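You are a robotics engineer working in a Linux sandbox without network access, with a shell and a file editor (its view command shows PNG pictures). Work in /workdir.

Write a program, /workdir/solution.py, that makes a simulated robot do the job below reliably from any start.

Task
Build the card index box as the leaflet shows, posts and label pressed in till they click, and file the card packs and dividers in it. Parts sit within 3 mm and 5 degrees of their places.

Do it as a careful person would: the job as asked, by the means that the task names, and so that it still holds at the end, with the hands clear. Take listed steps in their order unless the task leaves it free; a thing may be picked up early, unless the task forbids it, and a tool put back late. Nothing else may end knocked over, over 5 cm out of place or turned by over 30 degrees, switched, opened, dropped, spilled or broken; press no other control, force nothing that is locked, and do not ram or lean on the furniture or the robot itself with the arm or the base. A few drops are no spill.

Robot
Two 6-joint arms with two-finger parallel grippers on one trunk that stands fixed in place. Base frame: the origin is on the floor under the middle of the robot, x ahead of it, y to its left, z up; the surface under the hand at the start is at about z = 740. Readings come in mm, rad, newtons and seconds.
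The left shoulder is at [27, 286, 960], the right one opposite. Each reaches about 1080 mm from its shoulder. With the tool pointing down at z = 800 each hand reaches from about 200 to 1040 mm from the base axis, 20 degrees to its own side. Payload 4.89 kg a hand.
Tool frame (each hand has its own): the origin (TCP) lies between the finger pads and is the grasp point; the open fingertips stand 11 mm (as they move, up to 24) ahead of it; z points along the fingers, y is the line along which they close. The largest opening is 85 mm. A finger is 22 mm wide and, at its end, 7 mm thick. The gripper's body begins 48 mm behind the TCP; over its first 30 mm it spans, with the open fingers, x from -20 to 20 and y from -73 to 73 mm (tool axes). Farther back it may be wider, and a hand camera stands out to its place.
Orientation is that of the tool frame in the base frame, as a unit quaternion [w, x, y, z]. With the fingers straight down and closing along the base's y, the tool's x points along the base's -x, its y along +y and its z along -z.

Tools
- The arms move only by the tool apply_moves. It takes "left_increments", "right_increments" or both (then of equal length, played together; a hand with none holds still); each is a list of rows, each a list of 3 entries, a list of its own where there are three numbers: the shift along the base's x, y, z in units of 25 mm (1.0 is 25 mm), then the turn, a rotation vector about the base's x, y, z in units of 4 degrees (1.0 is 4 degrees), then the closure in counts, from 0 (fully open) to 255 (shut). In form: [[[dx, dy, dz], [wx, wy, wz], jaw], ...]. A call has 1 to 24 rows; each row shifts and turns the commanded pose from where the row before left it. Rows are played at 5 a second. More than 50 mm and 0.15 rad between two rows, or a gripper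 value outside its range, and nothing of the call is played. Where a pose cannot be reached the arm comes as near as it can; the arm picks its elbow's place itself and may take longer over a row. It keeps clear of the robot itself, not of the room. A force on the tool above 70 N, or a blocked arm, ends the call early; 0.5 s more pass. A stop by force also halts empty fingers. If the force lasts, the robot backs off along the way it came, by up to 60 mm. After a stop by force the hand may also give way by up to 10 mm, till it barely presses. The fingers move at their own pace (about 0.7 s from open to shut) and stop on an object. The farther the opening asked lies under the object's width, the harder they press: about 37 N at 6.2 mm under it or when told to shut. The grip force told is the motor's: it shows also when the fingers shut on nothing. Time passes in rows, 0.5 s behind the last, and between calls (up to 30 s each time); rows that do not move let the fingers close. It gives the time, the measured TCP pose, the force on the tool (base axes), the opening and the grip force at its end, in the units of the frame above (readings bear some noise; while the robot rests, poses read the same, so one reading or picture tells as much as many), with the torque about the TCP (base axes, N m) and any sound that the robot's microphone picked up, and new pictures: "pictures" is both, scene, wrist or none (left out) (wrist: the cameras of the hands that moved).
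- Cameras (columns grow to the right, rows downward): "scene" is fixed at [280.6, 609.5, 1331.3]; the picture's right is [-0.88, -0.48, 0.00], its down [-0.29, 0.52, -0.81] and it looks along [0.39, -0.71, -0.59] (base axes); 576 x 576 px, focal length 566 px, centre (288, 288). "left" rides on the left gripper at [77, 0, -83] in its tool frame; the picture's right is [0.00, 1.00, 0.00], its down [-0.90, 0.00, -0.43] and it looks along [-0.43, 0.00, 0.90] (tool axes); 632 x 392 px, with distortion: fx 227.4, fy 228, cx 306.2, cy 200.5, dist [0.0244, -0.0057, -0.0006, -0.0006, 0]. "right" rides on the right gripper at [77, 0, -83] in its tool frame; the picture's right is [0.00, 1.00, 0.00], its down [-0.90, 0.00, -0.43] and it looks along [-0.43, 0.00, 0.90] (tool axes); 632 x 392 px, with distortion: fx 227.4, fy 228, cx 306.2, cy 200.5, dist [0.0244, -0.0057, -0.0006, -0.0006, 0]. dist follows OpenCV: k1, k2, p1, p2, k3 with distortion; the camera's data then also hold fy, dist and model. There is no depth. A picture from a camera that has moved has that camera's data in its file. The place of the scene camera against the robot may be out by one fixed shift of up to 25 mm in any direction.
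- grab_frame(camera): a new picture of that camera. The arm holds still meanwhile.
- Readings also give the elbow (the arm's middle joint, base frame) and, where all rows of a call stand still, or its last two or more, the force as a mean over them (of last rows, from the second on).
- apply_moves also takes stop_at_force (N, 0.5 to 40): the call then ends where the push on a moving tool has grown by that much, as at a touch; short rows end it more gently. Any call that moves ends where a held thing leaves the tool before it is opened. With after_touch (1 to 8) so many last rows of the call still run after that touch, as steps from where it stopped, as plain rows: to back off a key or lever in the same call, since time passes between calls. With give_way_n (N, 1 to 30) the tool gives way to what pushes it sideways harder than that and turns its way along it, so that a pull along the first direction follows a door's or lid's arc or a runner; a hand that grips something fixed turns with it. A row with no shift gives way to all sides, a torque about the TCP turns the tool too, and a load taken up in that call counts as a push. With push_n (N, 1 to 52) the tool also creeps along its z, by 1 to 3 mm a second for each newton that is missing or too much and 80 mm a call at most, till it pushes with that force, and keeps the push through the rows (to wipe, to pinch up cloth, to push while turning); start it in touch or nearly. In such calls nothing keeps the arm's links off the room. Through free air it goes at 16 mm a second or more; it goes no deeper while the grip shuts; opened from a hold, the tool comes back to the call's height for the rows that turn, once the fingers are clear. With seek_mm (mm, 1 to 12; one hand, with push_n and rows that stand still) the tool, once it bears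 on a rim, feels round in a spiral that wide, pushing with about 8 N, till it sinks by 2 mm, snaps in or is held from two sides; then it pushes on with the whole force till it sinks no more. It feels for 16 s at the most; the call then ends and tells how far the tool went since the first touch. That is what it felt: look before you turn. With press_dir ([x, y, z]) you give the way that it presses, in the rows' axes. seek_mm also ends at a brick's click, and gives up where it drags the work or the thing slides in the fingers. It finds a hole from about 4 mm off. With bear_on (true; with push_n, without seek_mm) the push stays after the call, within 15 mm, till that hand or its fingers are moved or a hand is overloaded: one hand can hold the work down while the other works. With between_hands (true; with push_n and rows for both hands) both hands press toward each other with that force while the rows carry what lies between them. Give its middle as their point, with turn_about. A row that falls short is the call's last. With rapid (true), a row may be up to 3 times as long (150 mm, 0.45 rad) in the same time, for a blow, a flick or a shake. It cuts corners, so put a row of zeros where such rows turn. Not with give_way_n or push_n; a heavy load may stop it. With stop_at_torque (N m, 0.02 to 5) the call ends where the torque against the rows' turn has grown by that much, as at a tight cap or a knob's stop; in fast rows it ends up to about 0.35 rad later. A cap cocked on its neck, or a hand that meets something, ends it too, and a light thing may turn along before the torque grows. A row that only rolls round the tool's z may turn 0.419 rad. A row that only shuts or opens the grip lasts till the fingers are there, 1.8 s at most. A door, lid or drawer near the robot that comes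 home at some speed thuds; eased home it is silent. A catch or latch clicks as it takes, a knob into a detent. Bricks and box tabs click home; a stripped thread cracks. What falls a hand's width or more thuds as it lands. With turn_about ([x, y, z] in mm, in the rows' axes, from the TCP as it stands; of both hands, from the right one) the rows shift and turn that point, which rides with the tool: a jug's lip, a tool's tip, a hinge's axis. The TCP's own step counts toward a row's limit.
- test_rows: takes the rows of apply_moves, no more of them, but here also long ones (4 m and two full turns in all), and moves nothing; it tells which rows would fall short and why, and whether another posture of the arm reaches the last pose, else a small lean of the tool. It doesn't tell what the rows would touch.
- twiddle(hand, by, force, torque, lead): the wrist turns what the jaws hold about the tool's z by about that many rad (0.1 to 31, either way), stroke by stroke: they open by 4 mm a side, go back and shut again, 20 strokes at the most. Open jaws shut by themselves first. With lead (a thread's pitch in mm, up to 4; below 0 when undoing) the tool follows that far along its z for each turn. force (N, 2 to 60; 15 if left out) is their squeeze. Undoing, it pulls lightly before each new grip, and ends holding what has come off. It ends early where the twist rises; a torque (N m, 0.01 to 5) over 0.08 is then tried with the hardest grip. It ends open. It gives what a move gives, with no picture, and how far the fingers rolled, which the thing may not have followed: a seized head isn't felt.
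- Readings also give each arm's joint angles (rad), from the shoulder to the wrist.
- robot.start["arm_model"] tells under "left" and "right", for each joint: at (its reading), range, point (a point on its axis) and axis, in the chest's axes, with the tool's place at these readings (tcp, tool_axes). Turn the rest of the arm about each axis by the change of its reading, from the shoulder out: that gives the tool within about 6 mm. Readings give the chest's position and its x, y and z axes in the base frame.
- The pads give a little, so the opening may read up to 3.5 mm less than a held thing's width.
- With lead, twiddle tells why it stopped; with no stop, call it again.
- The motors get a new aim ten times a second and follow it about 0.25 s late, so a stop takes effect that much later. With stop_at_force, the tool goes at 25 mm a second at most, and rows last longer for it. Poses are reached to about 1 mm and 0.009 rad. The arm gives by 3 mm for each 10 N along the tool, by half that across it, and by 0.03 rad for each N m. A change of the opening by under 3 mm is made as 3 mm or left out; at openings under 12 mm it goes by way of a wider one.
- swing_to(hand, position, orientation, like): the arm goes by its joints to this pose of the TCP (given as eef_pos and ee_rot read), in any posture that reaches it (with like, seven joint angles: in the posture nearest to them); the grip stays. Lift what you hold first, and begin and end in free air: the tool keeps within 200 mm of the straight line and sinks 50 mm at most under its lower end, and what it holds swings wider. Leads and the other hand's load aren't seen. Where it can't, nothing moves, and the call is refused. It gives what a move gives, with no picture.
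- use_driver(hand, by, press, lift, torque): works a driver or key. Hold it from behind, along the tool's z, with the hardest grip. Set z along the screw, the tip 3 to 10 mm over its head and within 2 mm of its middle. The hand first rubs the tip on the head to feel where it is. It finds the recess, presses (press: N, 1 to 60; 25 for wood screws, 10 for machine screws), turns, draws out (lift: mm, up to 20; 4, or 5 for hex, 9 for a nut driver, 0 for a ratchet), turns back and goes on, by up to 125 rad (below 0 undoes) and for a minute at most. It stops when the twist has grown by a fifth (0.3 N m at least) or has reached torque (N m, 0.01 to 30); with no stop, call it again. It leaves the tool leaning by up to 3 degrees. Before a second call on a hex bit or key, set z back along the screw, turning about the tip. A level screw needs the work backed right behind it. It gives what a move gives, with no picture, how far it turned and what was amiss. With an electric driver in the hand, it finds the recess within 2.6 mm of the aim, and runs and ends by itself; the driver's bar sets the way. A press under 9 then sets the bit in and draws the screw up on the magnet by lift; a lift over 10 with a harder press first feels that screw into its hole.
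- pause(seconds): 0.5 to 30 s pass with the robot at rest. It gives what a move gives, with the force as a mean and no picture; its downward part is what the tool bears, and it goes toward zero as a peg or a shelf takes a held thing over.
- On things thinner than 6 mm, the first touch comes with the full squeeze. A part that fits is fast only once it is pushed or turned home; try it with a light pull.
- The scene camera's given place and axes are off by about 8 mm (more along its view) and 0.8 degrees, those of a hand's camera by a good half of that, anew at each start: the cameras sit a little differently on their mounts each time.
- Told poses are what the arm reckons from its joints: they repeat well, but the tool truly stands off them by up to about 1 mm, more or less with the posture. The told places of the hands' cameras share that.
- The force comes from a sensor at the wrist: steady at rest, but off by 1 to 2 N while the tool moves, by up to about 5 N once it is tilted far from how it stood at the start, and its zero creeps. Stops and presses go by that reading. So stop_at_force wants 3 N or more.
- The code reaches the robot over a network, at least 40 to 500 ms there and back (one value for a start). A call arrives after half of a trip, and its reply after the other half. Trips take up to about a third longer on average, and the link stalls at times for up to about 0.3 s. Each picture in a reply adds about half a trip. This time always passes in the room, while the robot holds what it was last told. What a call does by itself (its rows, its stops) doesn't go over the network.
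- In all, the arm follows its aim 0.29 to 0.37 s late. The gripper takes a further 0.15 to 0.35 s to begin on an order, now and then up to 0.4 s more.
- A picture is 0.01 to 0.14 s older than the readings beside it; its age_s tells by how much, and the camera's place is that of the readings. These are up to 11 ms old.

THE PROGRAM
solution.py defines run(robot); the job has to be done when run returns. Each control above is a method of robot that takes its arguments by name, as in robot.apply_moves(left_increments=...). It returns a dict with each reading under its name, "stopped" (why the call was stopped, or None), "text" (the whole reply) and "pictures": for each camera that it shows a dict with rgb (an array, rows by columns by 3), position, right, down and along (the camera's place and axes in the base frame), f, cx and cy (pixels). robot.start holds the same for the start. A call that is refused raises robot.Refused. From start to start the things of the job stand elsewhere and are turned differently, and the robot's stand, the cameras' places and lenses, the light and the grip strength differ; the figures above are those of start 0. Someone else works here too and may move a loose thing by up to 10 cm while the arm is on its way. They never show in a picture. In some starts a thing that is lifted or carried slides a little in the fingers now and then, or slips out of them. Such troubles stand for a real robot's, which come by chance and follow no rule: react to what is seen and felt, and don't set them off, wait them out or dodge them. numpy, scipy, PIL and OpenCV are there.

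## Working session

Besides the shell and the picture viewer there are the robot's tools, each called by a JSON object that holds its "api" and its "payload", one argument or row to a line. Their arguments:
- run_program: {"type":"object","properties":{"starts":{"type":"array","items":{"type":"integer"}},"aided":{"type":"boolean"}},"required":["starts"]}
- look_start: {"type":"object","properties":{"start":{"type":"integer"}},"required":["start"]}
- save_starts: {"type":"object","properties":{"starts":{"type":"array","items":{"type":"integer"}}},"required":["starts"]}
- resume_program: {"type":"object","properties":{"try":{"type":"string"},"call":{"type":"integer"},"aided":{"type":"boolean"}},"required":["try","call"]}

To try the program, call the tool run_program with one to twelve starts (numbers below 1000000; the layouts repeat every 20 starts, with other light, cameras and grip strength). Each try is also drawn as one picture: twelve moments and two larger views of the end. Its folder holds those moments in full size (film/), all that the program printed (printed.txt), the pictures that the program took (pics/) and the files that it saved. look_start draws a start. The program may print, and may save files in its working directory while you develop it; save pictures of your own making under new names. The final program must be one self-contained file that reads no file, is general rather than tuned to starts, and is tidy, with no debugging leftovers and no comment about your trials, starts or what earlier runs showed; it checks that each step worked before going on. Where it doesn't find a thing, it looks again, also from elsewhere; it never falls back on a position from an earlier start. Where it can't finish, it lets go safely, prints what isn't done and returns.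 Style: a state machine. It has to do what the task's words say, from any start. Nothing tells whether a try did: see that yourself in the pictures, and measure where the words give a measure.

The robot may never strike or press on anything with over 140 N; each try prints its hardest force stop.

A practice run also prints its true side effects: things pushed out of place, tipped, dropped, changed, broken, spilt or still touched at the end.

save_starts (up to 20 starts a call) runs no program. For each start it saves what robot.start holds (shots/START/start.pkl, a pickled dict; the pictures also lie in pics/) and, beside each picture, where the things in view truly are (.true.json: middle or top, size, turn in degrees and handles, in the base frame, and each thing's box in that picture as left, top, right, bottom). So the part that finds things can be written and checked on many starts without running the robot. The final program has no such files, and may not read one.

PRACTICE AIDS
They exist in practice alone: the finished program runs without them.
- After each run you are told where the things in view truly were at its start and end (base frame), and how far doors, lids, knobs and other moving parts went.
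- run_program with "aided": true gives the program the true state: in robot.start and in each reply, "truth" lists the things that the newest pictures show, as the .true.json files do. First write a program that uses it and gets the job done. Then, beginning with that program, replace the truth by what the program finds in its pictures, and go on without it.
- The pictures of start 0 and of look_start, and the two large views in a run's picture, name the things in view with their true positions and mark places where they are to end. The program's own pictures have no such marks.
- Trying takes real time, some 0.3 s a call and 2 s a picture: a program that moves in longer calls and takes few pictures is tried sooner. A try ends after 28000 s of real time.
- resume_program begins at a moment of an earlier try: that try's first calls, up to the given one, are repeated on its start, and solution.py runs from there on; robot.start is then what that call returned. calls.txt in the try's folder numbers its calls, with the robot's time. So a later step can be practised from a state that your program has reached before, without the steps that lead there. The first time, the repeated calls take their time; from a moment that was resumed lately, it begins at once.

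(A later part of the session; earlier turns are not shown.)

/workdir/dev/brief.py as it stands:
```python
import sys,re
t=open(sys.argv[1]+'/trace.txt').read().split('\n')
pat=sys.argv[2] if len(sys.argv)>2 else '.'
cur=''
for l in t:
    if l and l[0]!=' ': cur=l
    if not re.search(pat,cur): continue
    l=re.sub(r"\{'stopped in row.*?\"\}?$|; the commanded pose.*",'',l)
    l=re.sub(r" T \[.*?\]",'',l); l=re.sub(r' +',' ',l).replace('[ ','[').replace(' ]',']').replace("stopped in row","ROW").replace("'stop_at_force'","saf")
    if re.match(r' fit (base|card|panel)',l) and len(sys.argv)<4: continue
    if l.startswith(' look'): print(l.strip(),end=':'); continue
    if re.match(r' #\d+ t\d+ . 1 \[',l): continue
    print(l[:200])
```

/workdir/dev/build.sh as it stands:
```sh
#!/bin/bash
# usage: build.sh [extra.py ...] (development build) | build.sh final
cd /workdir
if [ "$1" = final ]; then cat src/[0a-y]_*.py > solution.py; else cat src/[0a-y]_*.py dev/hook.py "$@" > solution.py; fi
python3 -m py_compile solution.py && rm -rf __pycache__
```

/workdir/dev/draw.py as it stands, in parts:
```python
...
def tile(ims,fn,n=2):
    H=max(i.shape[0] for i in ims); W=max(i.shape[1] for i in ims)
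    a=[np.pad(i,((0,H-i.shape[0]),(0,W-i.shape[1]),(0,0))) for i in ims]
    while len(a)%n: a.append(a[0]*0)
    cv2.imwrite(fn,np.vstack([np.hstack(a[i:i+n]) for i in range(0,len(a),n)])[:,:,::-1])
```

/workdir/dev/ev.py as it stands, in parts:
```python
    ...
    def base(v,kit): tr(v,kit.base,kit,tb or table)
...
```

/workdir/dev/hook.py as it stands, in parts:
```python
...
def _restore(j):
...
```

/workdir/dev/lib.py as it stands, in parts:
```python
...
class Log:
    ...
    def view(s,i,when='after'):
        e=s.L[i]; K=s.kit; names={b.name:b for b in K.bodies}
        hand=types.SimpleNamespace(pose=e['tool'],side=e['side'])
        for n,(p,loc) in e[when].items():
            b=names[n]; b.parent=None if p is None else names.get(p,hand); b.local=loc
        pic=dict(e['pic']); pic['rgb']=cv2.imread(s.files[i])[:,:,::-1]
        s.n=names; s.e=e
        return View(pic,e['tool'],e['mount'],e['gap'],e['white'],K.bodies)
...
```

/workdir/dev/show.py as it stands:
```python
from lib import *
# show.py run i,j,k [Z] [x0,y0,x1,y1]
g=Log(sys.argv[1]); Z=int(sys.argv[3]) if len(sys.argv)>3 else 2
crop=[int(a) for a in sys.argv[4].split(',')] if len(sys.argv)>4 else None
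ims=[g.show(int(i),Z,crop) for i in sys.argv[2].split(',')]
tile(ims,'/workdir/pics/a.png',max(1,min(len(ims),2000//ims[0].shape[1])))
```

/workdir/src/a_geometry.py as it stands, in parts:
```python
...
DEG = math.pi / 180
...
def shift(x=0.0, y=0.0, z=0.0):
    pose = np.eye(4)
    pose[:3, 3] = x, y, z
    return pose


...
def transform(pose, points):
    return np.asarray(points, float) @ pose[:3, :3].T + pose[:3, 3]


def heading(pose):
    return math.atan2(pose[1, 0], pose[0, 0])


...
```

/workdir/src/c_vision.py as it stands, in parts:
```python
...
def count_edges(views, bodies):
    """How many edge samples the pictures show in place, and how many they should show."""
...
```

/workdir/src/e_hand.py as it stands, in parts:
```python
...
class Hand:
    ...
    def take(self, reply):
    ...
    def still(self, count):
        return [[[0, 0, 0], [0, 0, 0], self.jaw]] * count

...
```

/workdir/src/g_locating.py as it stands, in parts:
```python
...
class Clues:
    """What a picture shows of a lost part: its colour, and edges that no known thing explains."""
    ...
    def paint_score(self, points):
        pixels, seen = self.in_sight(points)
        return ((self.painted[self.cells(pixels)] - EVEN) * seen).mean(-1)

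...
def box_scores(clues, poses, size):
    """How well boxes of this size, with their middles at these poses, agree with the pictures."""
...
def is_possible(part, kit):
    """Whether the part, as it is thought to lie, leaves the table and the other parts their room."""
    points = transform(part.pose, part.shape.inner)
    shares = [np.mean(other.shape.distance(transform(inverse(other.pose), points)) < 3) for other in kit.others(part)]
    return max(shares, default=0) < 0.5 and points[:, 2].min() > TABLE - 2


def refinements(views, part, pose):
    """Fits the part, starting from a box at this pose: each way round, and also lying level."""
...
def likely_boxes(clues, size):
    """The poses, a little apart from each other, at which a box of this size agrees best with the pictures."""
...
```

```bash
cd /workdir; python3 dev/brief.py runs/031_start15 'blue pack' x | head -70 | cut -c1-170
```

```text
FIND blue pack @526
 #527 t1128 r 18 [664.1 -179.5 880.3] e [-0.02 1.09 -0.68] F [0.7 0.3 1.3] gap 35.7 0.2 
look 81: fit card rack 3 sup 0.78 [-0.06 -0.06 0. 0.01 -0. 0.01]
 fit card rack 3 sup 0.78 [-0.06 -0.06 0. 0.01 -0. 0.01]
 fit blue pack 1 sup 0.97 [-0.14 -0.04 0. 0.09 -0. -0.11]
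 present blue pack find True 0.97 0.68
GRASP blue pack @528
 #529 t1130 r 3 [714. -216.7 881.6] e [0.01 -1.28 0.65] F [-0.1 -1.1 0.1] gap 36.0 0.1 
 #530 t1133 r 9 {saf: 8} [713.9 -216.6 836.4] e [-0.09 -1.18 0.45] F [0.4 -0.5 0.4] gap 35.7 0.0 
 #531 t1135 r 4 [713.9 -216.6 836.6] e [-0.09 -1.18 0.65] F [0.6 -0.6 0.2] gap 22.0 32.8 
 #532 t1137 r 4 [713.9 -216.5 856.3] e [-0.09 -1.08 0.35] F [-0.2 -1.1 -1.4] gap 22.0 32.5 
CARRY blue pack @532
 #533 t1142 r 22 [666.9 13.9 961.2] e [-0.08 -0.74 -0.17] F [1.1 -0.8 -1.4] gap 22.0 32.9 
look 82: fit blue pack 1 sup 0.33 [0.37 -0.01 -0. -0. -0.03 -0.]
 fit base 7 sup 0.66 [-0.13 1.09 -0.01 0. -0. 0.08]
 fit base 7 sup 0.50 [-4.85 1.03 -0.02 0. 0. 0.35]
GAUGE blue pack @534
 #535 t1149 r 10 {saf: 5} [665.1 8.4 862.8] e [0.54 1.1 0.34] F [0.5 0. 1.] gap 0.0 26.5 ROW 10 (right hand): the held thing left the tool {'ROW 10 (right hand)': 'the he
LOST blue pack @535
 #536 t1150 l 5 [598.8 419.5 1169.8] e [-1.2 -0.5 -0.2] F [-0.3 0.1 -0.2] gap 28.1 0.1 
 #537 t1152 r 4 [665. 8.5 862.6] e [-0.1 0.1 -0.2] F [0.4 -0.2 1.2] gap 11.9 0.1 
 #538 t1154 r 5 [667.1 14.7 912.7] e [-0.11 0.5 0.28] F [0.3 -0.5 0.5] gap 11.9 0.0 
 #539 t1156 l 2 [598.6 419.8 1119.6] e [-1.4 -0.2 -0.4] F [-0.5 0. -0.8] gap 28.1 0.1 
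LOCATE blue pack @539
 #540 t1158 r 8 [718.3 2.8 953.4] e [-0.16 0.76 0.17] F [0.5 0.1 0.8] gap 85.3 0.1 
look 83: #542 t1161 r 4 [641.6 1.7 960.] e [-0.36 -0.34 -0.3] F [-0.7 -1.5 0.3] gap 85.3 0.0 
look 84: #544 t1164 r 4 [685.1 -77.9 944.5] e [0.22 0.66 -0.48] F [-1.9 -0.4 -0.7] gap 85.3 0.1 
look 85: #546 t1167 r 7 [684.3 82.4 941.9] e [-0.89 0.52 0.5] F [0.3 -1.6 1.3] gap 85.3 0.1 
look 86: fit base 7 sup 0.48 [-0.3 -0.16 0.04 -0. 0. 0.12]
 fit base 7 sup 0.48 [-0.25 -0.17 0.04 -0. 0. 0.12]
 fit base 12 sup 0.25 [0.77 -13.83 10.95 -0.23 -0.62 1.61]
 fit base 12 sup 0.52 [-8.3 -0.04 0.39 -0.02 0.07 -0.31]
 fit base 12 sup 0.35 [0.27 14.33 -2.68 0.45 -0.72 -1.19]
 fit base 12 sup 0.33 [9.99 -3.27 -9.57 1.64 -0.14 -1.29]
 fit base 12 sup 0.32 [14.55 -2.83 -3.84 -0.33 0.13 -0.38]
 fit base 12 sup 0.44 [-7.57 0.25 1.61 -0.78 0.41 -0.25]
 fit base 12 sup 0.27 [-2.12 1.78 1.29 0.07 -0.8 -3.19]
 fit base 12 sup 0.38 [8.58 -2.23 -7. 3.06 -0.46 -0.16]
 fit card rack 2 sup 0.92 [1.18 -0.05 0.1 0.01 -0.01 -0.14]
 fit card rack 2 sup 0.92 [1.18 -0.05 0.1 0.01 -0.01 -0.14]
 fit panel rack 1 sup 0.01 [0.57 3.19 0. 0. -0. 1.35]
 fit panel rack 1 sup 0.06 [5.53 7.9 -0. -0. 0. 3.57]
 fit panel rack 3 sup 0.08 [11.04 -4.74 -5.22 -0.44 -0.43 -0.88]
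 fit panel rack 3 sup 0.06 [6.03 15.13 2.29 0.3 -0.07 -3.2]
 fit panel rack 3 sup 0.08 [7.16 -5.56 -4.43 -0.25 0.09 -3.8]
 located (array([517.55, 101.28, 848.]), array([-0.21, -0.19, -0.96]), 'sup 0.62')
 #548 t1182 r 8 [573.4 105.1 953.] e [-0.57 -0.61 -0.23] F [0.3 0.5 0.6] gap 85.3 0.1 
look 87: #550 t1185 r 4 [496.8 105.3 960.2] e [-0.68 -0.41 -0.1] F [-0.6 -1.1 -0.3] gap 85.3 0.0 
look 88: #552 t1188 r 4 [541.4 25.6 943.8] e [1.01 0.49 -1.18] F [-1.4 0.6 0.3] gap 85.3 0.1 
look 89: #554 t1191 r 7 [540.1 185.5 940.8] e [-0.6 -0.04 -0.6] F [1. -1.2 0.4] gap 85.3 0.1 
look 90: fit base 7 sup 0.40 [-1.34 -0.07 0. -0. 0. 0.33]
 fit base 7 sup 0.40 [-1.33 -0.07 0. -0. 0. 0.33]
 fit base 12 sup 0.24 [-3.9 16.74 12.64 -0.59 0.34 0.25]
 fit base 12 sup 0.22 [4.74 -2.09 1.41 0.43 -0.05 3.88]
 fit base 12 sup 0.22 [6.67 6.12 8.09 0.1 0.42 -0.19]
 fit base 12 sup 0.30 [-4.7 1.92 11.97 0.44 -1.04 0.71]
 fit base 12 sup 0.19 [-13.25 11.66 -3.6 0.34 0.04 -3.18]
 fit base 12 sup 0.23 [-13.22 -7.77 9.07 0.88 -1.02 -4.05]
 fit base 12 sup 0.17 [-16.81 6.85 12.55 -0.11 0.66 2.13]
 fit base 12 sup 0.19 [14.6 11.59 10.57 -0.7 0.59 -0.32]
 fit card rack 2 sup 0.90 [0.77 0.28 0.05 0.01 -0.01 -0.02]
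 fit card rack 2 sup 0.90 [0.77 0.28 0.05 0.01 -0.01 -0.02]
 fit panel rack 1 sup 0.08 [-2.34 2.91 0. 0. -0. 0.39]
 fit panel rack 1 sup 0.07 [-3.66 3.88 -0. -0. 0. 2.87]
 fit panel rack 3 sup 0.32 [7.87 -4.26 7.65 0.37 -0.13 3.82]
 fit panel rack 3 sup 0.29 [-10.29 -6.36 11.08 0.01 0.19 3.91]
 fit panel rack 3 sup 0.29 [-8.92 -1.77 8.78 0.12 -0.46 4.05]
 located False
 #556 t1207 r 9 [598.4 2. 952.8] e [-0.06 -0.04 -0.43] F [0.6 0. 0.2] gap 85.3 0.0 
look 91: #558 t1210 r 4 [522.6 1.4 960.9] e [0.64 -0.64 0.6] F [-0.2 -0.9 -0.1] gap 85.3 0.0 
```

```bash
cd /workdir; python3 dev/show.py 031_start15 82,83,84,85 1; ls pics/a.png
```

```text
pics/a.png
```

View /workdir/pics/a.png

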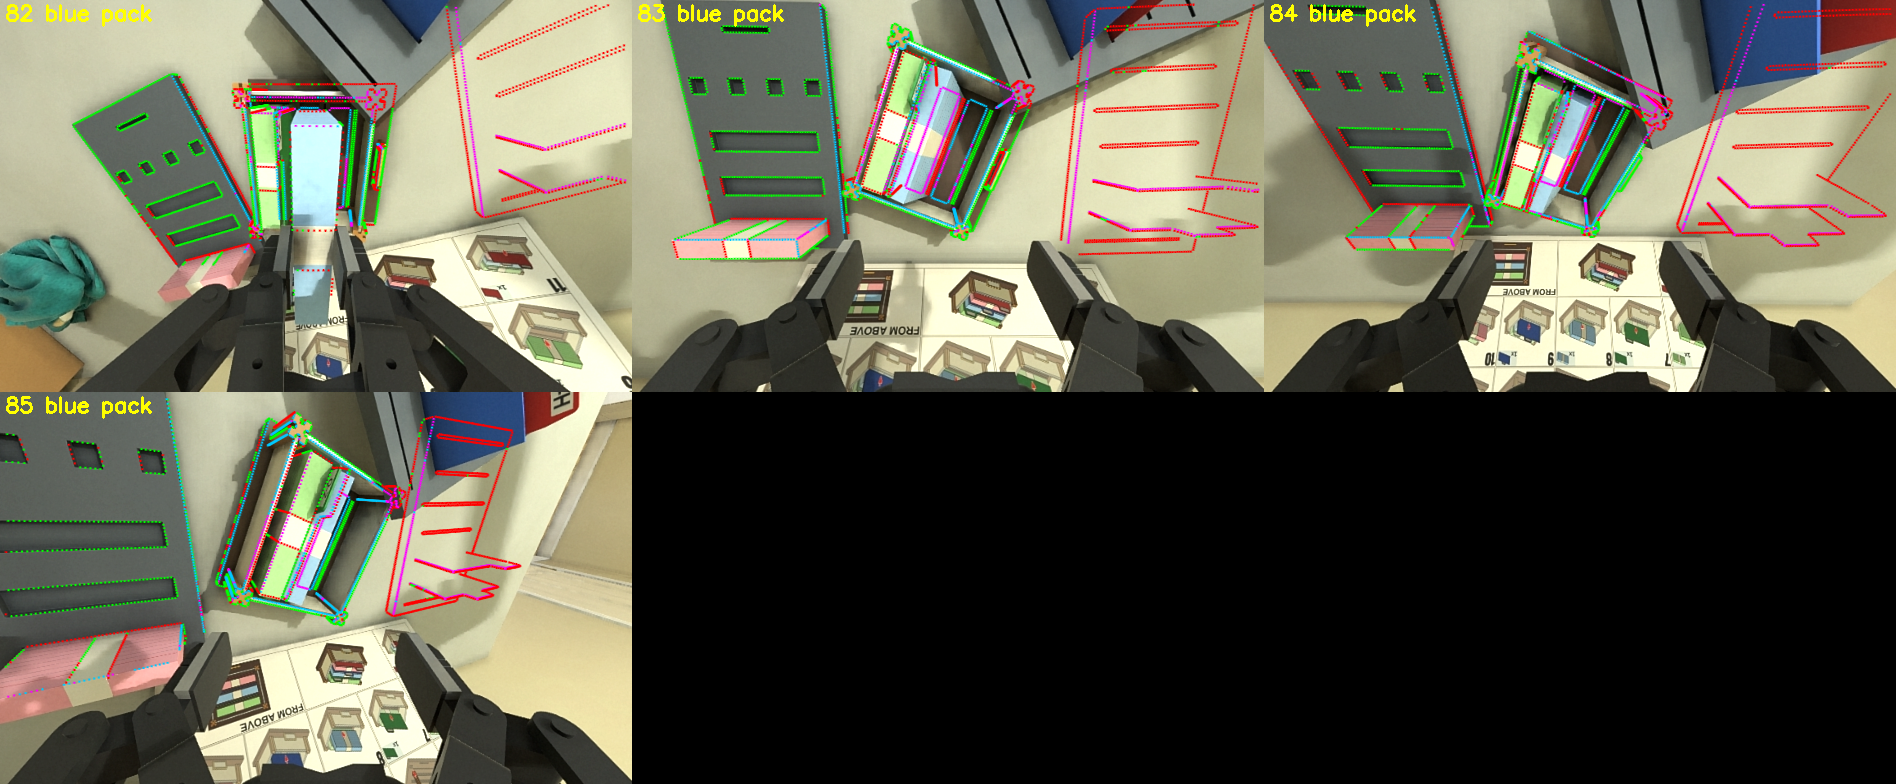

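```bash
cd /workdir; cat > dev/t23.py <<'E'
from lib import *
g=Log('031_start15'); V=[g.view(i,'before') for i in (83,84,85,86)]
K=g.kit; part=g.n['blue pack']; part.last_seen=g.e['last']
part.parent=part.local=None
clues=[Clues(v,part) for v in V]; size=part.shape.core; middle=shift(*part.shape.middle)
seat=K.base.pose@part.seat
usual=(part.rack.pose@part.slot,seat,part.last_seen)
for pose in (*likely_boxes(clues,size),*(p@middle for p in usual)):
    for e,l in refinements(V,part,pose):
        paint=np.mean([c.paint_score(transform(part.pose,part.shape.inner)) for c in clues])
        f,x=count_edges(V,[part])
        print('%.2f %.1f paint %.2f'%(e,l,paint),is_possible(part,K),f,x,transform(part.pose,part.shape.middle),part.pose[2,:3],'box %.0f'%box_scores(clues,(part.pose@middle)[None],size)[0])
tile([np.repeat((c.painted*255).astype(np.uint8)[...,None],3,2) for c in clues]+[np.ascontiguousarray(v.rgb.astype(np.uint8)[...,::-1]) for v in V],'/workdir/pics/a.png',3)
E
cd dev; python3 t23.py; cat draw.py | head -40
```

```text
0.31 1.0 paint 0.02 True 124 401 [541.95 182.62 804.2 ] [ 0.67 -0.75  0.01] box 308
0.43 1.0 paint 0.06 True 98 221 [526.37 141.24 857.24] [ 0.72 -0.66 -0.22] box 241
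0.44 1.0 paint 0.05 True 121 267 [534.1  112.51 879.47] [0.95 0.19 0.26] box 311
0.62 1.0 paint 0.06 True 131 207 [517.55 101.28 848.  ] [-0.21 -0.19 -0.96] box 278
0.39 1.0 paint 0.04 True 168 424 [547.72 165.51 825.04] [-0.14  0.97  0.2 ] box 353
0.35 1.1 paint 0.03 True 154 437 [549.24 165.55 826.82] [-0.  1.  0.] box 328
0.55 1.0 paint 0.04 True 129 229 [533.23 117.14 876.75] [ 0.95 -0.24 -0.19] box 222
0.39 1.0 paint 0.06 True 100 253 [527.06 154.86 838.4 ] [ 0.48 -0.86 -0.18] box 266
0.42 1.0 paint 0.05 True 101 238 [526.44 147.24 849.3 ] [ 0.61 -0.77 -0.2 ] box 277
0.51 1.0 paint 0.07 True 119 228 [520.82  88.82 851.52] [-0.22  0.14 -0.97] box 262
0.48 1.0 paint 0.04 True 109 221 [532.26 120.82 877.23] [ 0.95 -0.27 -0.19] box 297
0.60 1.0 paint 0.07 True 127 207 [517.61 100.63 847.96] [-0.21 -0.17 -0.96] box 293
0.31 1.0 paint 0.12 True 120 379 [544.37 121.78 826.61] [-0.17 -0.97 -0.19] box 335
0.39 1.0 paint 0.04 True 117 298 [531.43  88.15 826.44] [-0.19  0.97 -0.17] box 270
0.57 1.0 paint 0.06 True 121 208 [517.08 105.47 846.51] [-0.18 -0.33 -0.93] box 291
0.24 1.0 paint -0.14 True 141 576 [ 712.61 -214.68  784.81] [-0.   -0.03  1.  ] box -247
0.24 1.1 paint -0.16 True 140 590 [ 712.02 -214.23  787.25] [ 0. -0.  1.] box -261
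0.33 1.0 paint 0.07 True 161 487 [659.17 -11.43 787.28] [-0.    0.01  1.  ] box -112
0.35 1.1 paint 0.07 True 169 484 [658.87 -12.1  788.84] [-0. -0.  1.] box -71
0.39 1.0 paint -0.10 True 278 717 [663.63   0.81 807.74] [-0.03  0.15  0.99] box -182
0.30 1.1 paint -0.09 True 203 667 [663.7    0.32 807.52] [-0.  0.  1.] box -298
import numpy as np, cv2
def overlay(S,view,bodies,Z=2,crop=None):
    im=cv2.resize(np.clip(view.rgb*1.2,0,255).astype(np.uint8),None,fx=Z,fy=Z,interpolation=cv2.INTER_CUBIC)
    for b in bodies:
        if not b.known: continue
        e=S.Edges(view,[b],1.5)
        if not len(e.points): continue
        off,st=e.peaks(1.5); px=view.project(e.points)[0]
        for p,o,s,x in zip(px,off,st,e.expected):
            c=(0,255,0) if s>0 and abs(o)<.8 else (255,0,0)
            if not x: c=(0,200,255) if c[1] else (255,0,255)
            cv2.circle(im,tuple(np.rint(((p+.5)*Z-.5)*8).astype(int)),4 if Z<3 else 8,c,-1,cv2.LINE_AA,3)
    if crop: im=im[crop[1]*Z:crop[3]*Z,crop[0]*Z:crop[2]*Z]
    return im
def tile(ims,fn,n=2):
    H=max(i.shape[0] for i in ims); W=max(i.shape[1] for i in ims)
    a=[np.pad(i,((0,H-i.shape[0]),(0,W-i.shape[1]),(0,0))) for i in ims]
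    while len(a)%n: a.append(a[0]*0)
    cv2.imwrite(fn,np.vstack([np.hstack(a[i:i+n]) for i in range(0,len(a),n)])[:,:,::-1])
```

View /workdir/pics/a.png

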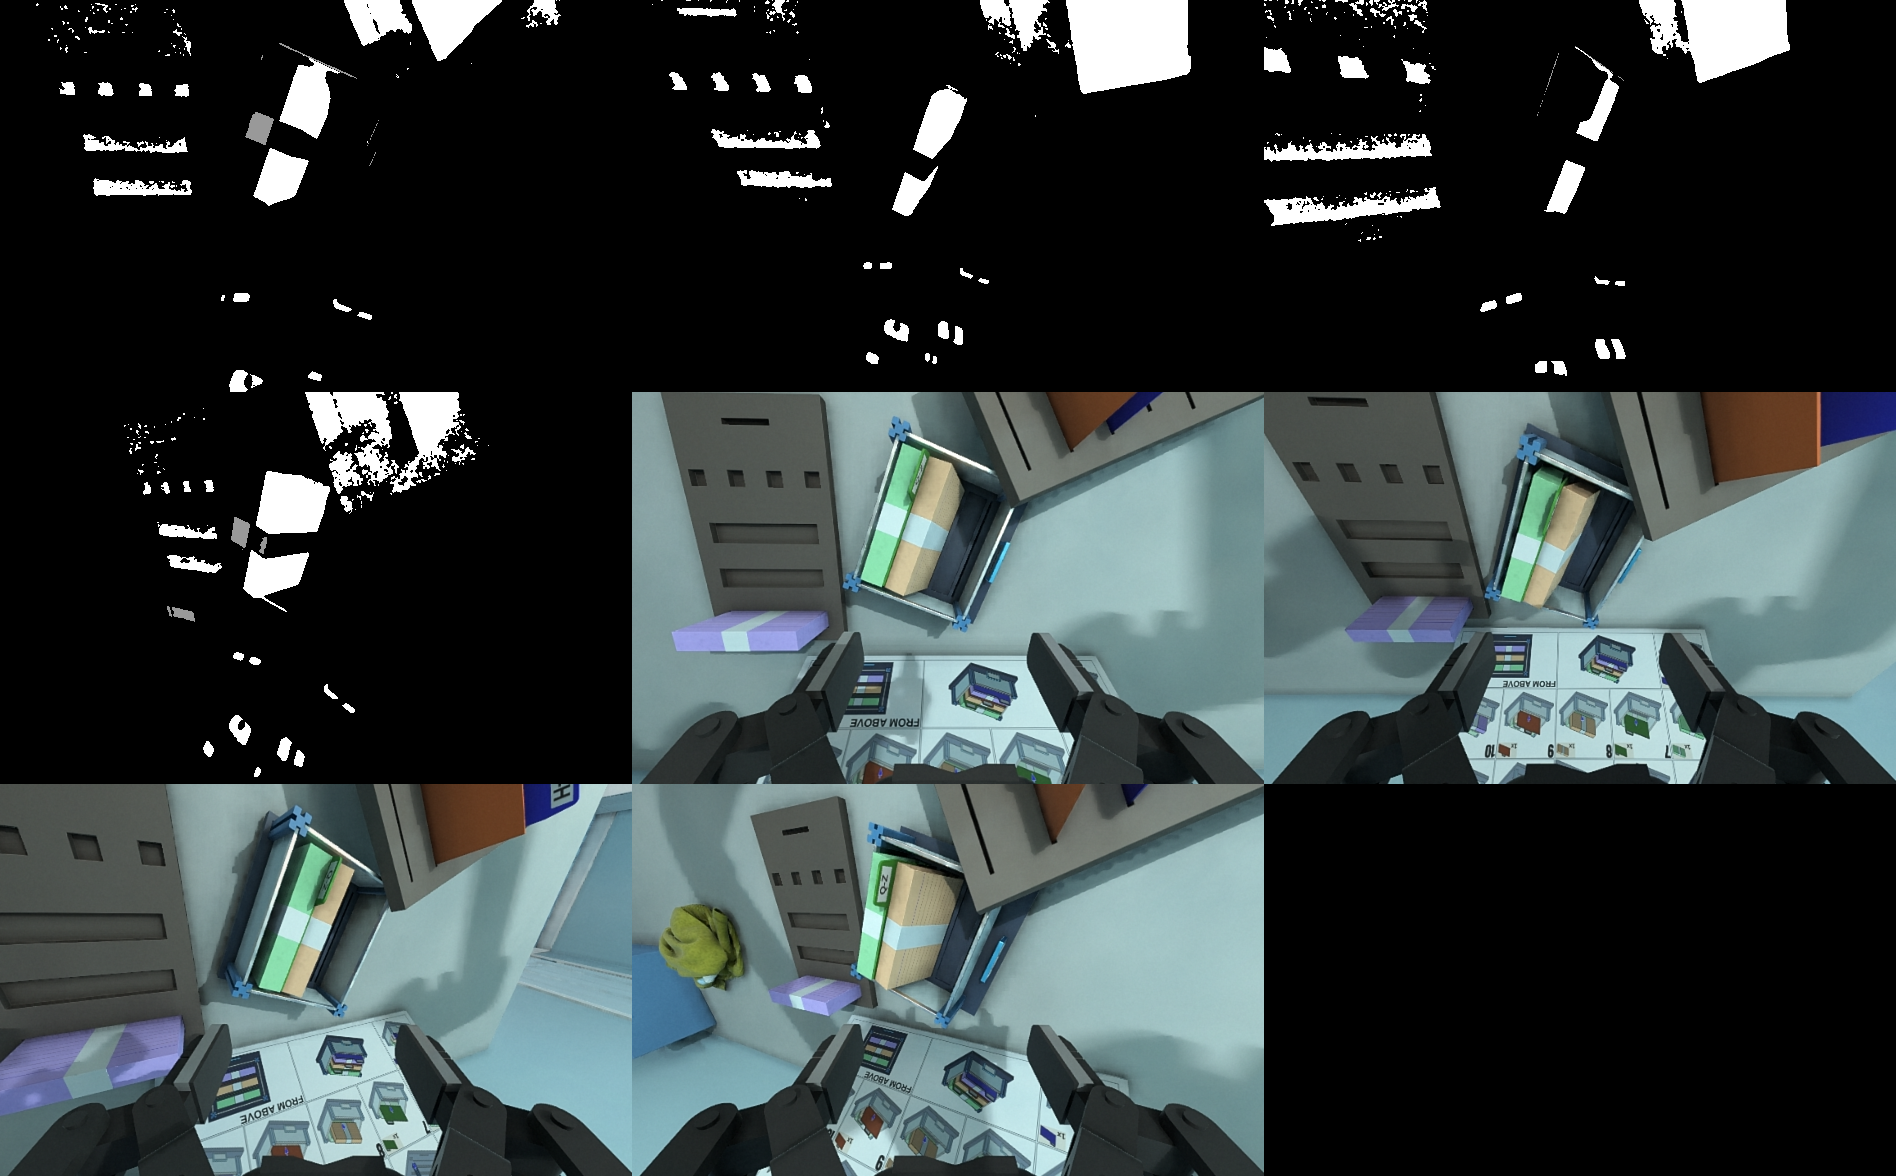

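```bash
cd /workdir; grep -n "70\|above\|blocked" runs/031_start2/trace.txt | grep -i "force\|block" | cut -c1-330 | head; python3 dev/brief.py runs/031_start2 'green divider' x | head -64 | cut -c1-170
```

```text
349:   #141 t313 r 8 {'stop_at_force': 5} [705.  -44.  841.8] e [ 0.33 -0.26 -0.51] F [0.4 0.1 0.2] T [-0.03  0.05  0.  ] gap 15.8 34.9  
352:   #143 t318 r 23 {'stop_at_force': 4} [704.9 -43.6 828.1] e [0.6  0.1  5.18] F [-0.2 -0.2  0.6] T [ 0.   -0.04  0.  ] gap 15.8 35.0 stopped in row 19 (right hand): touch; the commanded pose no {'stopped in row 19 (right hand)': "the force on the tool changed by as much as was asked; the commanded pose now lies on the row's 
367:   #149 t328 r 11 {'stop_at_force': 6} [701.6 -41.6 822. ] e [ 0.25  0.69 -0.19] F [ 0.2 -0.2 -0.1] T [ 0.05 -0.01 -0.01] gap 15.8 35.1  
371:   #150 t329 r 4 {'stop_at_force': 8} [701.9 -41.3 821.4] e [0.57 0.99 3.18] F [-0.8 -0.9  6.1] T [0.06 0.02 0.  ] gap 15.8 34.1  
380:   #155 t339 r 5 {'stop_at_force': 5} [702.2 -40.8 841.1] e [0.62 0.92 2.38] F [-0.1 -0.3  0. ] T [ 0.04 -0.01  0.  ] gap 0.0 27.2 stopped in row 5 (right hand): touch; the commanded pose now {'stopped in row 5 (right hand)': "the force on the tool changed by as much as was asked; the commanded pose now lies on the row's lin
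417:   #170 t375 r 8 {'stop_at_force': 5} [ 690.1 -119.6  815. ] e [ 0.02 -0.02 -0.7 ] F [-0.4 -0.2 -0.2] T [ 0.01 -0.06  0.01] gap 5.0 32.2  
556:   #239 t541 l 10 {'stop_at_force': 6} [395.5  35.3 771.5] e [ 0.12  0.89 -0.92] F [0.8 0.3 0.1] T [-0.05  0.09 -0.02] gap 70.0 0.1  
559:   #242 t546 l 9 {'stop_at_force': 4} [395.3  33.6 757.3] e [0.05 0.64 0.13] F [0.7 0.4 1. ] T [-0.07  0.1   0.01] gap 70.3 0.1 stopped in row 9 (left hand): touch; the commanded pose now  {'stopped in row 9 (left hand)': "the force on the tool changed by as much as was asked; the commanded pose now lies on the row's line, a
561:   #244 t548 l 4  [396.6  33.4 766.4] e [ 1.28 -0.27  6.73] F [-0.1  3.4  8.1] T [-0.08  0.    0.02] gap 22.1 10.2 stopped in row 1 (left hand): the force on the tool passed i {'stops so far': '1, the hardest at 70 N', 'stopped in row 1 (left hand)': 'the force on the tool passed its limit at 70 N (the readings are from afte
590:   #258 t583 l 10 {'stop_at_force': 6} [485.9  15.3 771.3] e [-0.8   0.84 -0.75] F [0.7 0.2 0.3] T [-0.03  0.08 -0.02] gap 70.0 0.0  {'stops so far': '1, the hardest at 70 N'}
FIND green divider @412
 #413 t923 l 17 [680.9 190.2 898.4] e [-0.7 -0.38 -0.46] F [0.6 -0.1 0.7] gap 28.1 0.1 {'stops so far': '1, the hardest at 70 N'}
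look 75: fit panel rack 1 sup 0.94 [0.06 0.77 -0.05 0.01 0. -0.08]
 fit panel rack 1 sup 0.94 [0.06 0.77 -0.05 0.01 0. -0.08]
 fit green divider 1 sup 0.89 [-0.72 0.28 -0. 3.29 0. -0.15]
 present green divider find True 0.89 1.00
GRASP green divider @414
 #415 t926 l 4 [731.5 113.7 898.9] e [-0.84 -0.28 0.] F [0.2 0. 0.2] gap 28.1 0.0 {'stops so far': '1, the hardest at 70 N'}
 #416 t929 l 9 {saf: 8} [731.6 113.8 853.5] e [-0.74 -0.18 -0.4] F [0.9 -0.1 0.6] gap 28.1 0.1 {'stops so far': '1, the hardest at 70 N'}
 #417 t931 l 4 [731.5 113.8 853.4] e [-0.84 -0.18 -0.5] F [0.5 0. 0.5] gap 2.0 28.7 {'stops so far': '1, the hardest at 70 N'}
 #418 t933 l 4 [731.5 113.8 873.6] e [-0.84 -0.18 -0.3] F [0.5 -0.2 -0.9] gap 2.0 28.3 {'stops so far': '1, the hardest at 70 N'}
CARRY green divider @418
 #419 t939 l 24 [655. 23.9 977.] e [36.62 44.91 -0.41] F [0.8 0.3 -0.7] gap 2.0 29.0 {'stops so far': '1, the hardest at 70 N'}
 #420 t942 l 11 [617.2 -20.6 977.3] e [-1.18 0.41 -0.11] F [1.2 0.2 -0.7] gap 2.0 28.8 {'stops so far': '1, the hardest at 70 N'}
look 76: fit green divider 1 sup 0.68 [0.03 -0.06 -0.01 -0.01 -0.01 -0.]
 fit base 7 sup 0.82 [0.72 -0.02 -0.02 0. -0. -0.07]
 fit base 7 sup 0.82 [0.72 -0.02 -0.02 0. -0. -0.07]
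GAUGE green divider @421
 #422 t948 l 10 {saf: 5} [616.8 -29.1 879.9] e [-1.36 0.4 -0.91] F [0.9 -0.7 0.2] gap 2.0 28.5 {'stops so far': '1, the hardest at 70 N'}
 #423 t949 l 2 [618.3 -30.4 877.4] e [-1.04 -0.66 -0.37] F [0.9 -0.6 0.2] gap 2.0 28.5 {'stops so far': '1, the hardest at 70 N'}
 #424 t950 l 2 [617.6 -29.1 876.2] e [-1.34 -0.1 -1.] F [1.3 -0.4 -0.2] gap 2.0 28.7 {'stops so far': '1, the hardest at 70 N'}
 at [-2.88 -3.06 19.29 -0.14 5.2 0.11]
 #425 t955 l 22 {saf: 4} [617.7 -31. 865.] e [-0.66 -0.74 3.03] F [0.9 -0.5 0.8] gap 2.0 28.3 ROW 21 (left hand): touch
 at [-4.25 -3.91 8.12 -0.1 5.05 0.11]
ALIGN green divider @425
 #426 t956 l 2 [614.6 -28.3 872.2] e [-0.11 0.29 -0.64] F [0.5 -0.6 -0.8] gap 2.0 28.3 {'stops so far': '1, the hardest at 70 N'}
look 77: fit green divider 1 sup 0.71 [0.23 0.08 -0.01 0.02 -0.01 0.]
 fit base 7 sup 0.84 [-0.03 -0.12 -0.05 0. 0. -0.06]
 fit base 7 sup 0.84 [-0.03 -0.12 -0.05 0. 0. -0.06]
 -> off seat [-2.08 0.07 21.37 -0.08 5.11 0.25]
INSERT green divider @427
 #428 t959 l 2 [614.7 -30. 867.5] e [0.13 -0.93 0.63] F [0.7 -0.2 0.1] gap 2.0 28.4 {'stops so far': '1, the hardest at 70 N'}
 #429 t960 l 2 [614.3 -29.3 866.2] e [-0.13 -1.01 -0.02] F [0.9 -0.3 0.] gap 2.0 29.1 {'stops so far': '1, the hardest at 70 N'}
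 #430 t962 l 2 [615.3 -29.2 867.2] e [-0.17 -0.52 0.35] F [0.6 0.3 0.] gap 2.0 28.5 {'stops so far': '1, the hardest at 70 N'}
 #431 t963 l 2 [614.9 -29.7 866.9] e [-0.08 -0.95 0.39] F [1.2 0.1 -0.3] gap 2.0 28.3 {'stops so far': '1, the hardest at 70 N'}
 at [-3.88 -0.2 10.07 0.12 4.92 -0.08]
 #432 t965 l 11 {saf: 4} [614.9 -29.9 865.1] e [0.22 -0.58 6.13] F [1. 0. 0.7] gap 2.0 28.6 ROW 7 (left hand): touch
 at [-4.06 -0.29 8.27 0.12 4.92 -0.08]
FEEL green divider @432
 #433 t966 l 2 [615.5 -30.4 866.6] e [-0.14 -0.4 -0.22] F [0.5 -0.6 -0.3] gap 2.0 28.8 {'stops so far': '1, the hardest at 70 N'}
 #434 t967 l 2 [616. -29.6 866.9] e [0.22 0.01 -0.15] F [0.8 -0.4 -0.5] gap 2.0 28.5 {'stops so far': '1, the hardest at 70 N'}
 at [-3.61 -1.21 10.03 0.08 5.08 -0.08]
 #435 t969 l 11 {saf: 4} [615.9 -29.9 865.] e [0.42 0.3 5.46] F [1.1 -0.1 0.6] gap 2.0 28.4 ROW 7 (left hand): touch
 at [-3.62 -1.19 8.17 0.12 4.92 -0.08]
 #436 t971 l 3 [613.9 -29.5 866.9] e [0.06 -0.38 0.08] F [1. -0.1 0.] gap 2.0 28.4 {'stops so far': '1, the hardest at 70 N'}
 #437 t972 l 2 [613.8 -28.3 867.3] e [-0.06 0.15 0.52] F [0.7 -0.1 -0.1] gap 2.0 28.4 {'stops so far': '1, the hardest at 70 N'}
 #438 t973 l 2 [613.5 -29.5 866.7] e [-0.4 -0.23 0.39] F [0.8 -0.6 -0.4] gap 2.0 28.7 {'stops so far': '1, the hardest at 70 N'}
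 #439 t974 l 2 [613.9 -28.6 866.] e [-0.35 0.29 -0.43] F [0.5 -0.2 -0.4] gap 2.0 28.5 {'stops so far': '1, the hardest at 70 N'}
 #440 t976 l 2 [613.9 -28.8 867.3] e [-0.29 0.62 0.04] F [0.7 -0.3 0.2] gap 2.0 28.5 {'stops so far': '1, the hardest at 70 N'}
 at [-3.51 1.09 10.47 0.12 4.92 -0.08]
 #441 t978 l 12 {saf: 4} [613.8 -29.8 864.9] e [-0.08 0.22 5.58] F [0.5 -0.2 0.6] gap 2.0 28.4 ROW 8 (left hand): touch
 at [-4.45 0.74 8.07 0.12 4.92 -0.08]
 #442 t979 l 3 [616.8 -30.6 867.] e [0.26 -0.16 0.18] F [0.7 0. -0.2] gap 2.0 28.5 {'stops so far': '1, the hardest at 70 N'}
 #443 t980 l 2 [616.2 -30. 866.7] e [-0.08 0.29 0.05] F [0.9 -0.1 -0.2] gap 2.0 28.0 {'stops so far': '1, the hardest at 70 N'}
 #444 t982 l 2 [616.9 -30.5 867.] e [0.28 0.23 0.23] F [0.6 0.1 -0.1] gap 2.0 28.5 {'stops so far': '1, the hardest at 70 N'}
 #445 t983 l 2 [616.4 -30. 866.6] e [0.14 0.67 0.] F [0.6 0.1 -0.1] gap 2.0 28.1 {'stops so far': '1, the hardest at 70 N'}
 #446 t984 l 2 [616.4 -30. 867.2] e [0. 1.11 0.38] F [0.6 -0.4 -0.3] gap 2.0 28.0 {'stops so far': '1, the hardest at 70 N'}
 #447 t985 l 2 [616.6 -31. 866.6] e [0.07 0.56 0.15] F [0.7 -0.4 -0.5] gap 2.0 28.3 {'stops so far': '1, the hardest at 70 N'}
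 at [-4.6 -2.37 9.73 0.08 5.08 -0.08]
 #448 t987 l 11 {saf: 4} [616.7 -31.1 864.8] e [0.46 1.03 5.56] F [1.2 -0.5 0.4] gap 2.0 28.4 ROW 7 (left hand): touch
 at [-4.34 -2.43 7.97 0.12 4.92 -0.08]
 #449 t989 l 3 [613.1 -29. 867.2] e [0.15 -0.32 0.38] F [0.9 -0.2 -0.4] gap 2.0 28.6 {'stops so far': '1, the hardest at 70 N'}
 #450 t990 l 2 [612.5 -28.5 866.1] e [-0.29 -0.13 -0.35] F [0.9 -0.4 0.2] gap 2.0 28.4 {'stops so far': '1, the hardest at 70 N'}
 #451 t991 l 2 [612.5 -28.8 867.1] e [-0.74 -0.25 -0.07] F [0.4 0.1 0.] gap 2.0 28.3 {'stops so far': '1, the hardest at 70 N'}Traceback (most recent call last):
  File "/workdir/dev/brief.py", line 13, in <module>
    print(l[:200])
    ~~~~~^^^^^^^^^
BrokenPipeError: [Errno 32] Broken pipe
```

```bash
cd /workdir; python3 dev/show.py 031_start2 77,79 3 150,20,470,300; python3 dev/brief.py runs/031_start2 'green divider' 2>/dev/null | grep -E "fit green|^ at|^INS|^FEEL" | sed -n 1,60p | cut -c1-100
```

```text
look 75: fit green divider 1 sup 0.89 [-0.72 0.28 -0. 3.29 0. -0.15]
look 76: fit green divider 1 sup 0.68 [0.03 -0.06 -0.01 -0.01 -0.01 -0.]
 at [-2.88 -3.06 19.29 -0.14 5.2 0.11]
 at [-4.25 -3.91 8.12 -0.1 5.05 0.11]
look 77: fit green divider 1 sup 0.71 [0.23 0.08 -0.01 0.02 -0.01 0.]
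INSERT green divider @427
 at [-3.88 -0.2 10.07 0.12 4.92 -0.08]
 at [-4.06 -0.29 8.27 0.12 4.92 -0.08]
FEEL green divider @432
 at [-3.61 -1.21 10.03 0.08 5.08 -0.08]
 at [-3.62 -1.19 8.17 0.12 4.92 -0.08]
 at [-3.51 1.09 10.47 0.12 4.92 -0.08]
 at [-4.45 0.74 8.07 0.12 4.92 -0.08]
 at [-4.6 -2.37 9.73 0.08 5.08 -0.08]
 at [-4.34 -2.43 7.97 0.12 4.92 -0.08]
 at [-4.07 2.46 9.73 0.08 5.08 -0.08]
 at [-3.72 2.44 7.97 0.12 4.92 -0.08]
look 78: fit green divider 1 sup 0.75 [-0.03 0. 0. 0. 0. -0.]
 at [-2.7 -3.21 20.55 0.11 4.93 -0.11]
 at [-4.76 -4. 8.15 0.11 4.93 -0.11]
look 79: fit green divider 1 sup 0.82 [0.2 0.08 -0.01 0.02 -0.01 0.]
INSERT green divider @465
 at [-4.15 -0.29 9.44 -0.33 5.07 -0.16]
 at [-4.19 -0.2 8.24 -0.33 5.07 -0.16]
FEEL green divider @472
 at [-4.56 -1.05 10.04 -0.33 5.07 -0.16]
 at [-4.56 -1.05 8.14 -0.33 5.07 -0.16]
 at [-3.87 1.18 9.44 -0.33 5.07 -0.16]
 at [-3.87 0.96 8.14 -0.33 5.07 -0.16]
 at [-3.98 -2. 9.84 -0.33 5.07 -0.16]
 at [-4.12 -1.95 8.14 -0.33 5.07 -0.16]
 at [-3.55 2.12 10.14 -0.33 5.07 -0.16]
 at [-3.77 2.12 8.04 -0.33 5.07 -0.16]
look 81: fit green divider 1 sup 0.74 [0.22 0.02 -0.01 0. -0.02 -0.]
 at [-2.77 -3.88 19.98 0.13 5.17 -0.03]
 at [-4.2 -4.86 8.35 0.1 5.33 -0.13]
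look 82: fit green divider 1 sup 0.75 [0.17 0.07 -0.01 0.02 -0.01 0.]
INSERT green divider @501
 at [-4.08 0.02 10.4 0.05 4.82 0.03]
 at [-3.85 0.04 7.82 -0.01 4.72 0.03]
FEEL green divider @503
 at [-3.55 -0.84 10.1 0.05 4.82 0.03]
 at [-3.68 -1.22 7.92 -0.01 4.72 0.03]
 at [-3.45 1.22 10.1 0.05 4.82 0.03]
 at [-4.78 0.33 8.71 -0.21 5.26 -0.07]
 at [-3.52 -2.2 10.09 -0.2 4.85 -0.07]
 at [-4.31 -2.4 8.96 -0.24 5.01 -0.07]
 at [-3.93 1.85 9.81 -0.26 4.75 -0.07]
 at [-5.26 1.77 8.21 -0.21 5.26 -0.07]
look 83: fit green divider 1 sup 0.71 [0.07 0.01 -0.01 0. -0.01 -0.]
 at [-3.26 -3.85 20.39 0.09 4.67 -0.15]
 at [-3.52 -3.58 8.83 0.11 4.92 -0.15]
look 84: fit green divider 1 sup 0.75 [0.21 0.07 -0.01 0.02 -0.01 0.]
INSERT green divider @526
 at [-3.98 0.06 10.54 0.12 4.92 -0.08]
 at [-3.95 -0.45 6.87 0.15 4.76 -0.08]
FEEL green divider @529
 at [-3.85 -1.1 10.24 0.12 4.92 -0.08]
 at [-3.76 -0.88 7.04 0.12 4.92 -0.24]
 at [-4.16 1.2 9.54 -0.04 4.88 -0.08]
```

View /workdir/pics/a.png

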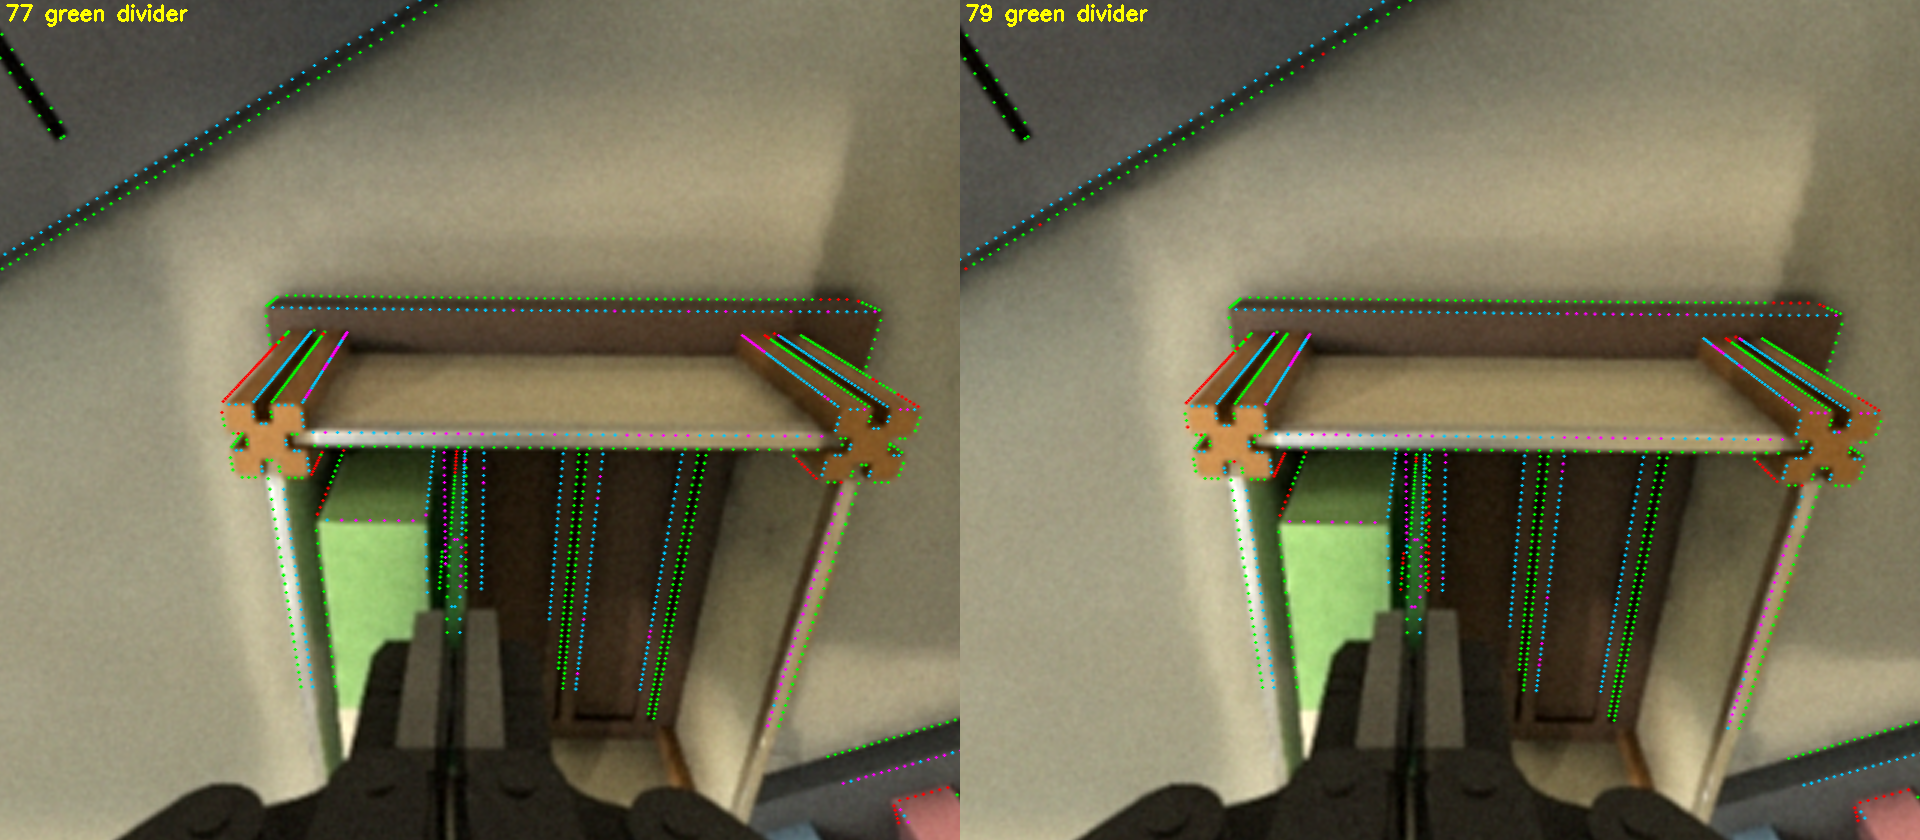

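```bash
cd /workdir; cat > dev/m.py <<'E'
_RESUME=('031_start2', 427)
def _DEV(job):
    _restore(job)
    r=job.robot.apply_moves(left_increments=job.hand.still(1), pictures='both')
    job.hand.take(r)
    p=job.part
    print('model centre', transform(p.pose,[0,0,49]), 'axes', p.pose[:3,:3], heading(p.pose)/DEG)
    print('base', job.base.pose[:3,3], heading(job.base.pose)/DEG)
    for t in r['truth']:
        if 'divider' in str(t.get('name')) or 'base' in str(t.get('name')): print(t)
E
dev/build.sh dev/m.py; ls runs/031_start2; head -3 runs/031_start2/calls.txt; sed -n 427,429p runs/031_start2/calls.txt | cut -c1-200
```

```text
calls.txt
film
film.png
log.pkl
pics
printed.txt
solution.py
start.pkl
states.pkl
texts.txt
trace.txt
1 2.1 s apply_moves
2 4.5 s apply_moves
3 5.5 s apply_moves
427 957.4 s apply_moves
428 959.1 s apply_moves
429 960.3 s apply_moves
```

{"api": "resume_program", "payload": {
  "try": "031_start2",
  "call": 427,
  "aided": true
}}

```text
start 2: the program ran to its end; ended at 959 s after 1 calls; force stops 1, the hardest at 70 N; side effects: index divider green is still touched; picture: runs/032_start2/film.png
truly, at the start (base frame, mm): index box base middle [621.0, -85.0, 748.0], turned 64.0 degrees; long box panel middle [480.0, 155.0, 775.0], turned -90.0 degrees; short box panel middle [522.0, 155.0, 775.0], turned -90.0 degrees; long box panel middle [564.0, 155.0, 775.0], turned -90.0 degrees; short box panel middle [606.0, 155.0, 775.0], turned -90.0 degrees; red divider middle [645.0, 155.0, 795.0], turned -90.0 degrees; blue divider middle [687.0, 155.0, 795.0], turned -90.0 degrees; green divider middle [729.0, 155.0, 795.0], turned -90.0 degrees; pink card pack middle [719.0, -315.0, 784.0], turned -90.0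 degrees; blue card pack middle [663.0, -315.0, 784.0], turned -90.0 degrees; green card pack middle [607.0, -315.0, 784.0], turned -90.0 degrees; grooved corner post middle [545.0, -249.0, 780.0], turned -90.0 degrees; grooved corner post middle [545.0, -293.0, 780.0], turned -90.0 degrees; grooved corner post middle [545.0, -337.0, 780.0], turned -90.0 degrees; grooved corner post middle [545.0, -381.0, 780.0], turned -90.0 degrees; brass label holder middle [487.0, -315.0, 763.0], turned -90.0 degrees
truly, at the end (base frame, mm): index box base middle [620.0, -85.0, 748.0], turned 64.0 degrees; long box panel middle [558.0, -55.0, 785.0], turned 64.0 degrees; short box panel middle [581.0, -150.0, 785.0], turned 154.0 degrees; long box panel middle [669.0, -109.0, 785.0], turned 64.0 degrees; short box panel middle [647.0, -15.0, 785.0], turned -26.0 degrees; red divider middle [645.0, 155.0, 795.0], turned -90.0 degrees; blue divider middle [687.0, 155.0, 795.0], turned -90.0 degrees; green divider middle [595.0, -69.0, 814.0], turned 64.0 degrees; pink card pack middle [719.0, -315.0, 784.0], turned -90.0 degrees; blue card pack middle [663.0, -315.0, 784.0], turned -90.0 degrees; green card pack middle [577.0, -66.0, 790.0], turned 64.0 degrees; grooved corner post middle [525.0, -123.0, 782.0], turned 64.0 degrees; grooved corner post middle [590.0, 12.0, 782.0], turned 64.0 degrees; grooved corner post middle [636.0, -177.0, 782.0], turned 64.0 degrees; grooved corner post middle [702.0, -42.0, 782.0], turned 64.0 degrees; brass label holder middle [687.0, -118.0, 765.0], turned 64.0 degrees
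model centre [594.05 -70.88 818.31] axes [[ 0.44 -0.9   0.04]
 [ 0.9   0.44  0.08]
 [-0.09 -0.    1.  ]] 64.06827099701897
base [620.13 -85.04 739.95] 63.90061913330604
{'name': 'index box base', 'centre': [620.0, -85.0, 748.0], 'size': [178.0, 167.0, 16.0], 'yaw': 64.0, 'tilt': 0, 'foot_top_z': [740.0, 756.0]}
{'name': 'red divider', 'centre': [645.0, 155.0, 795.0], 'size': [127.0, 2.0, 98.0], 'yaw': -90.0, 'tilt': 3, 'foot_top_z': [746.0, 844.0]}
{'name': 'blue divider', 'centre': [687.0, 155.0, 795.0], 'size': [127.0, 2.0, 98.0], 'yaw': -90.0, 'tilt': 3, 'foot_top_z': [746.0, 844.0]}
{'name': 'green divider', 'centre': [595.0, -69.0, 814.0], 'size': [127.0, 2.0, 98.0], 'yaw': 64.0, 'tilt': 1, 'foot_top_z': [764.0, 865.0]}
cpu 1 s, 428 calls, 0 looks
```

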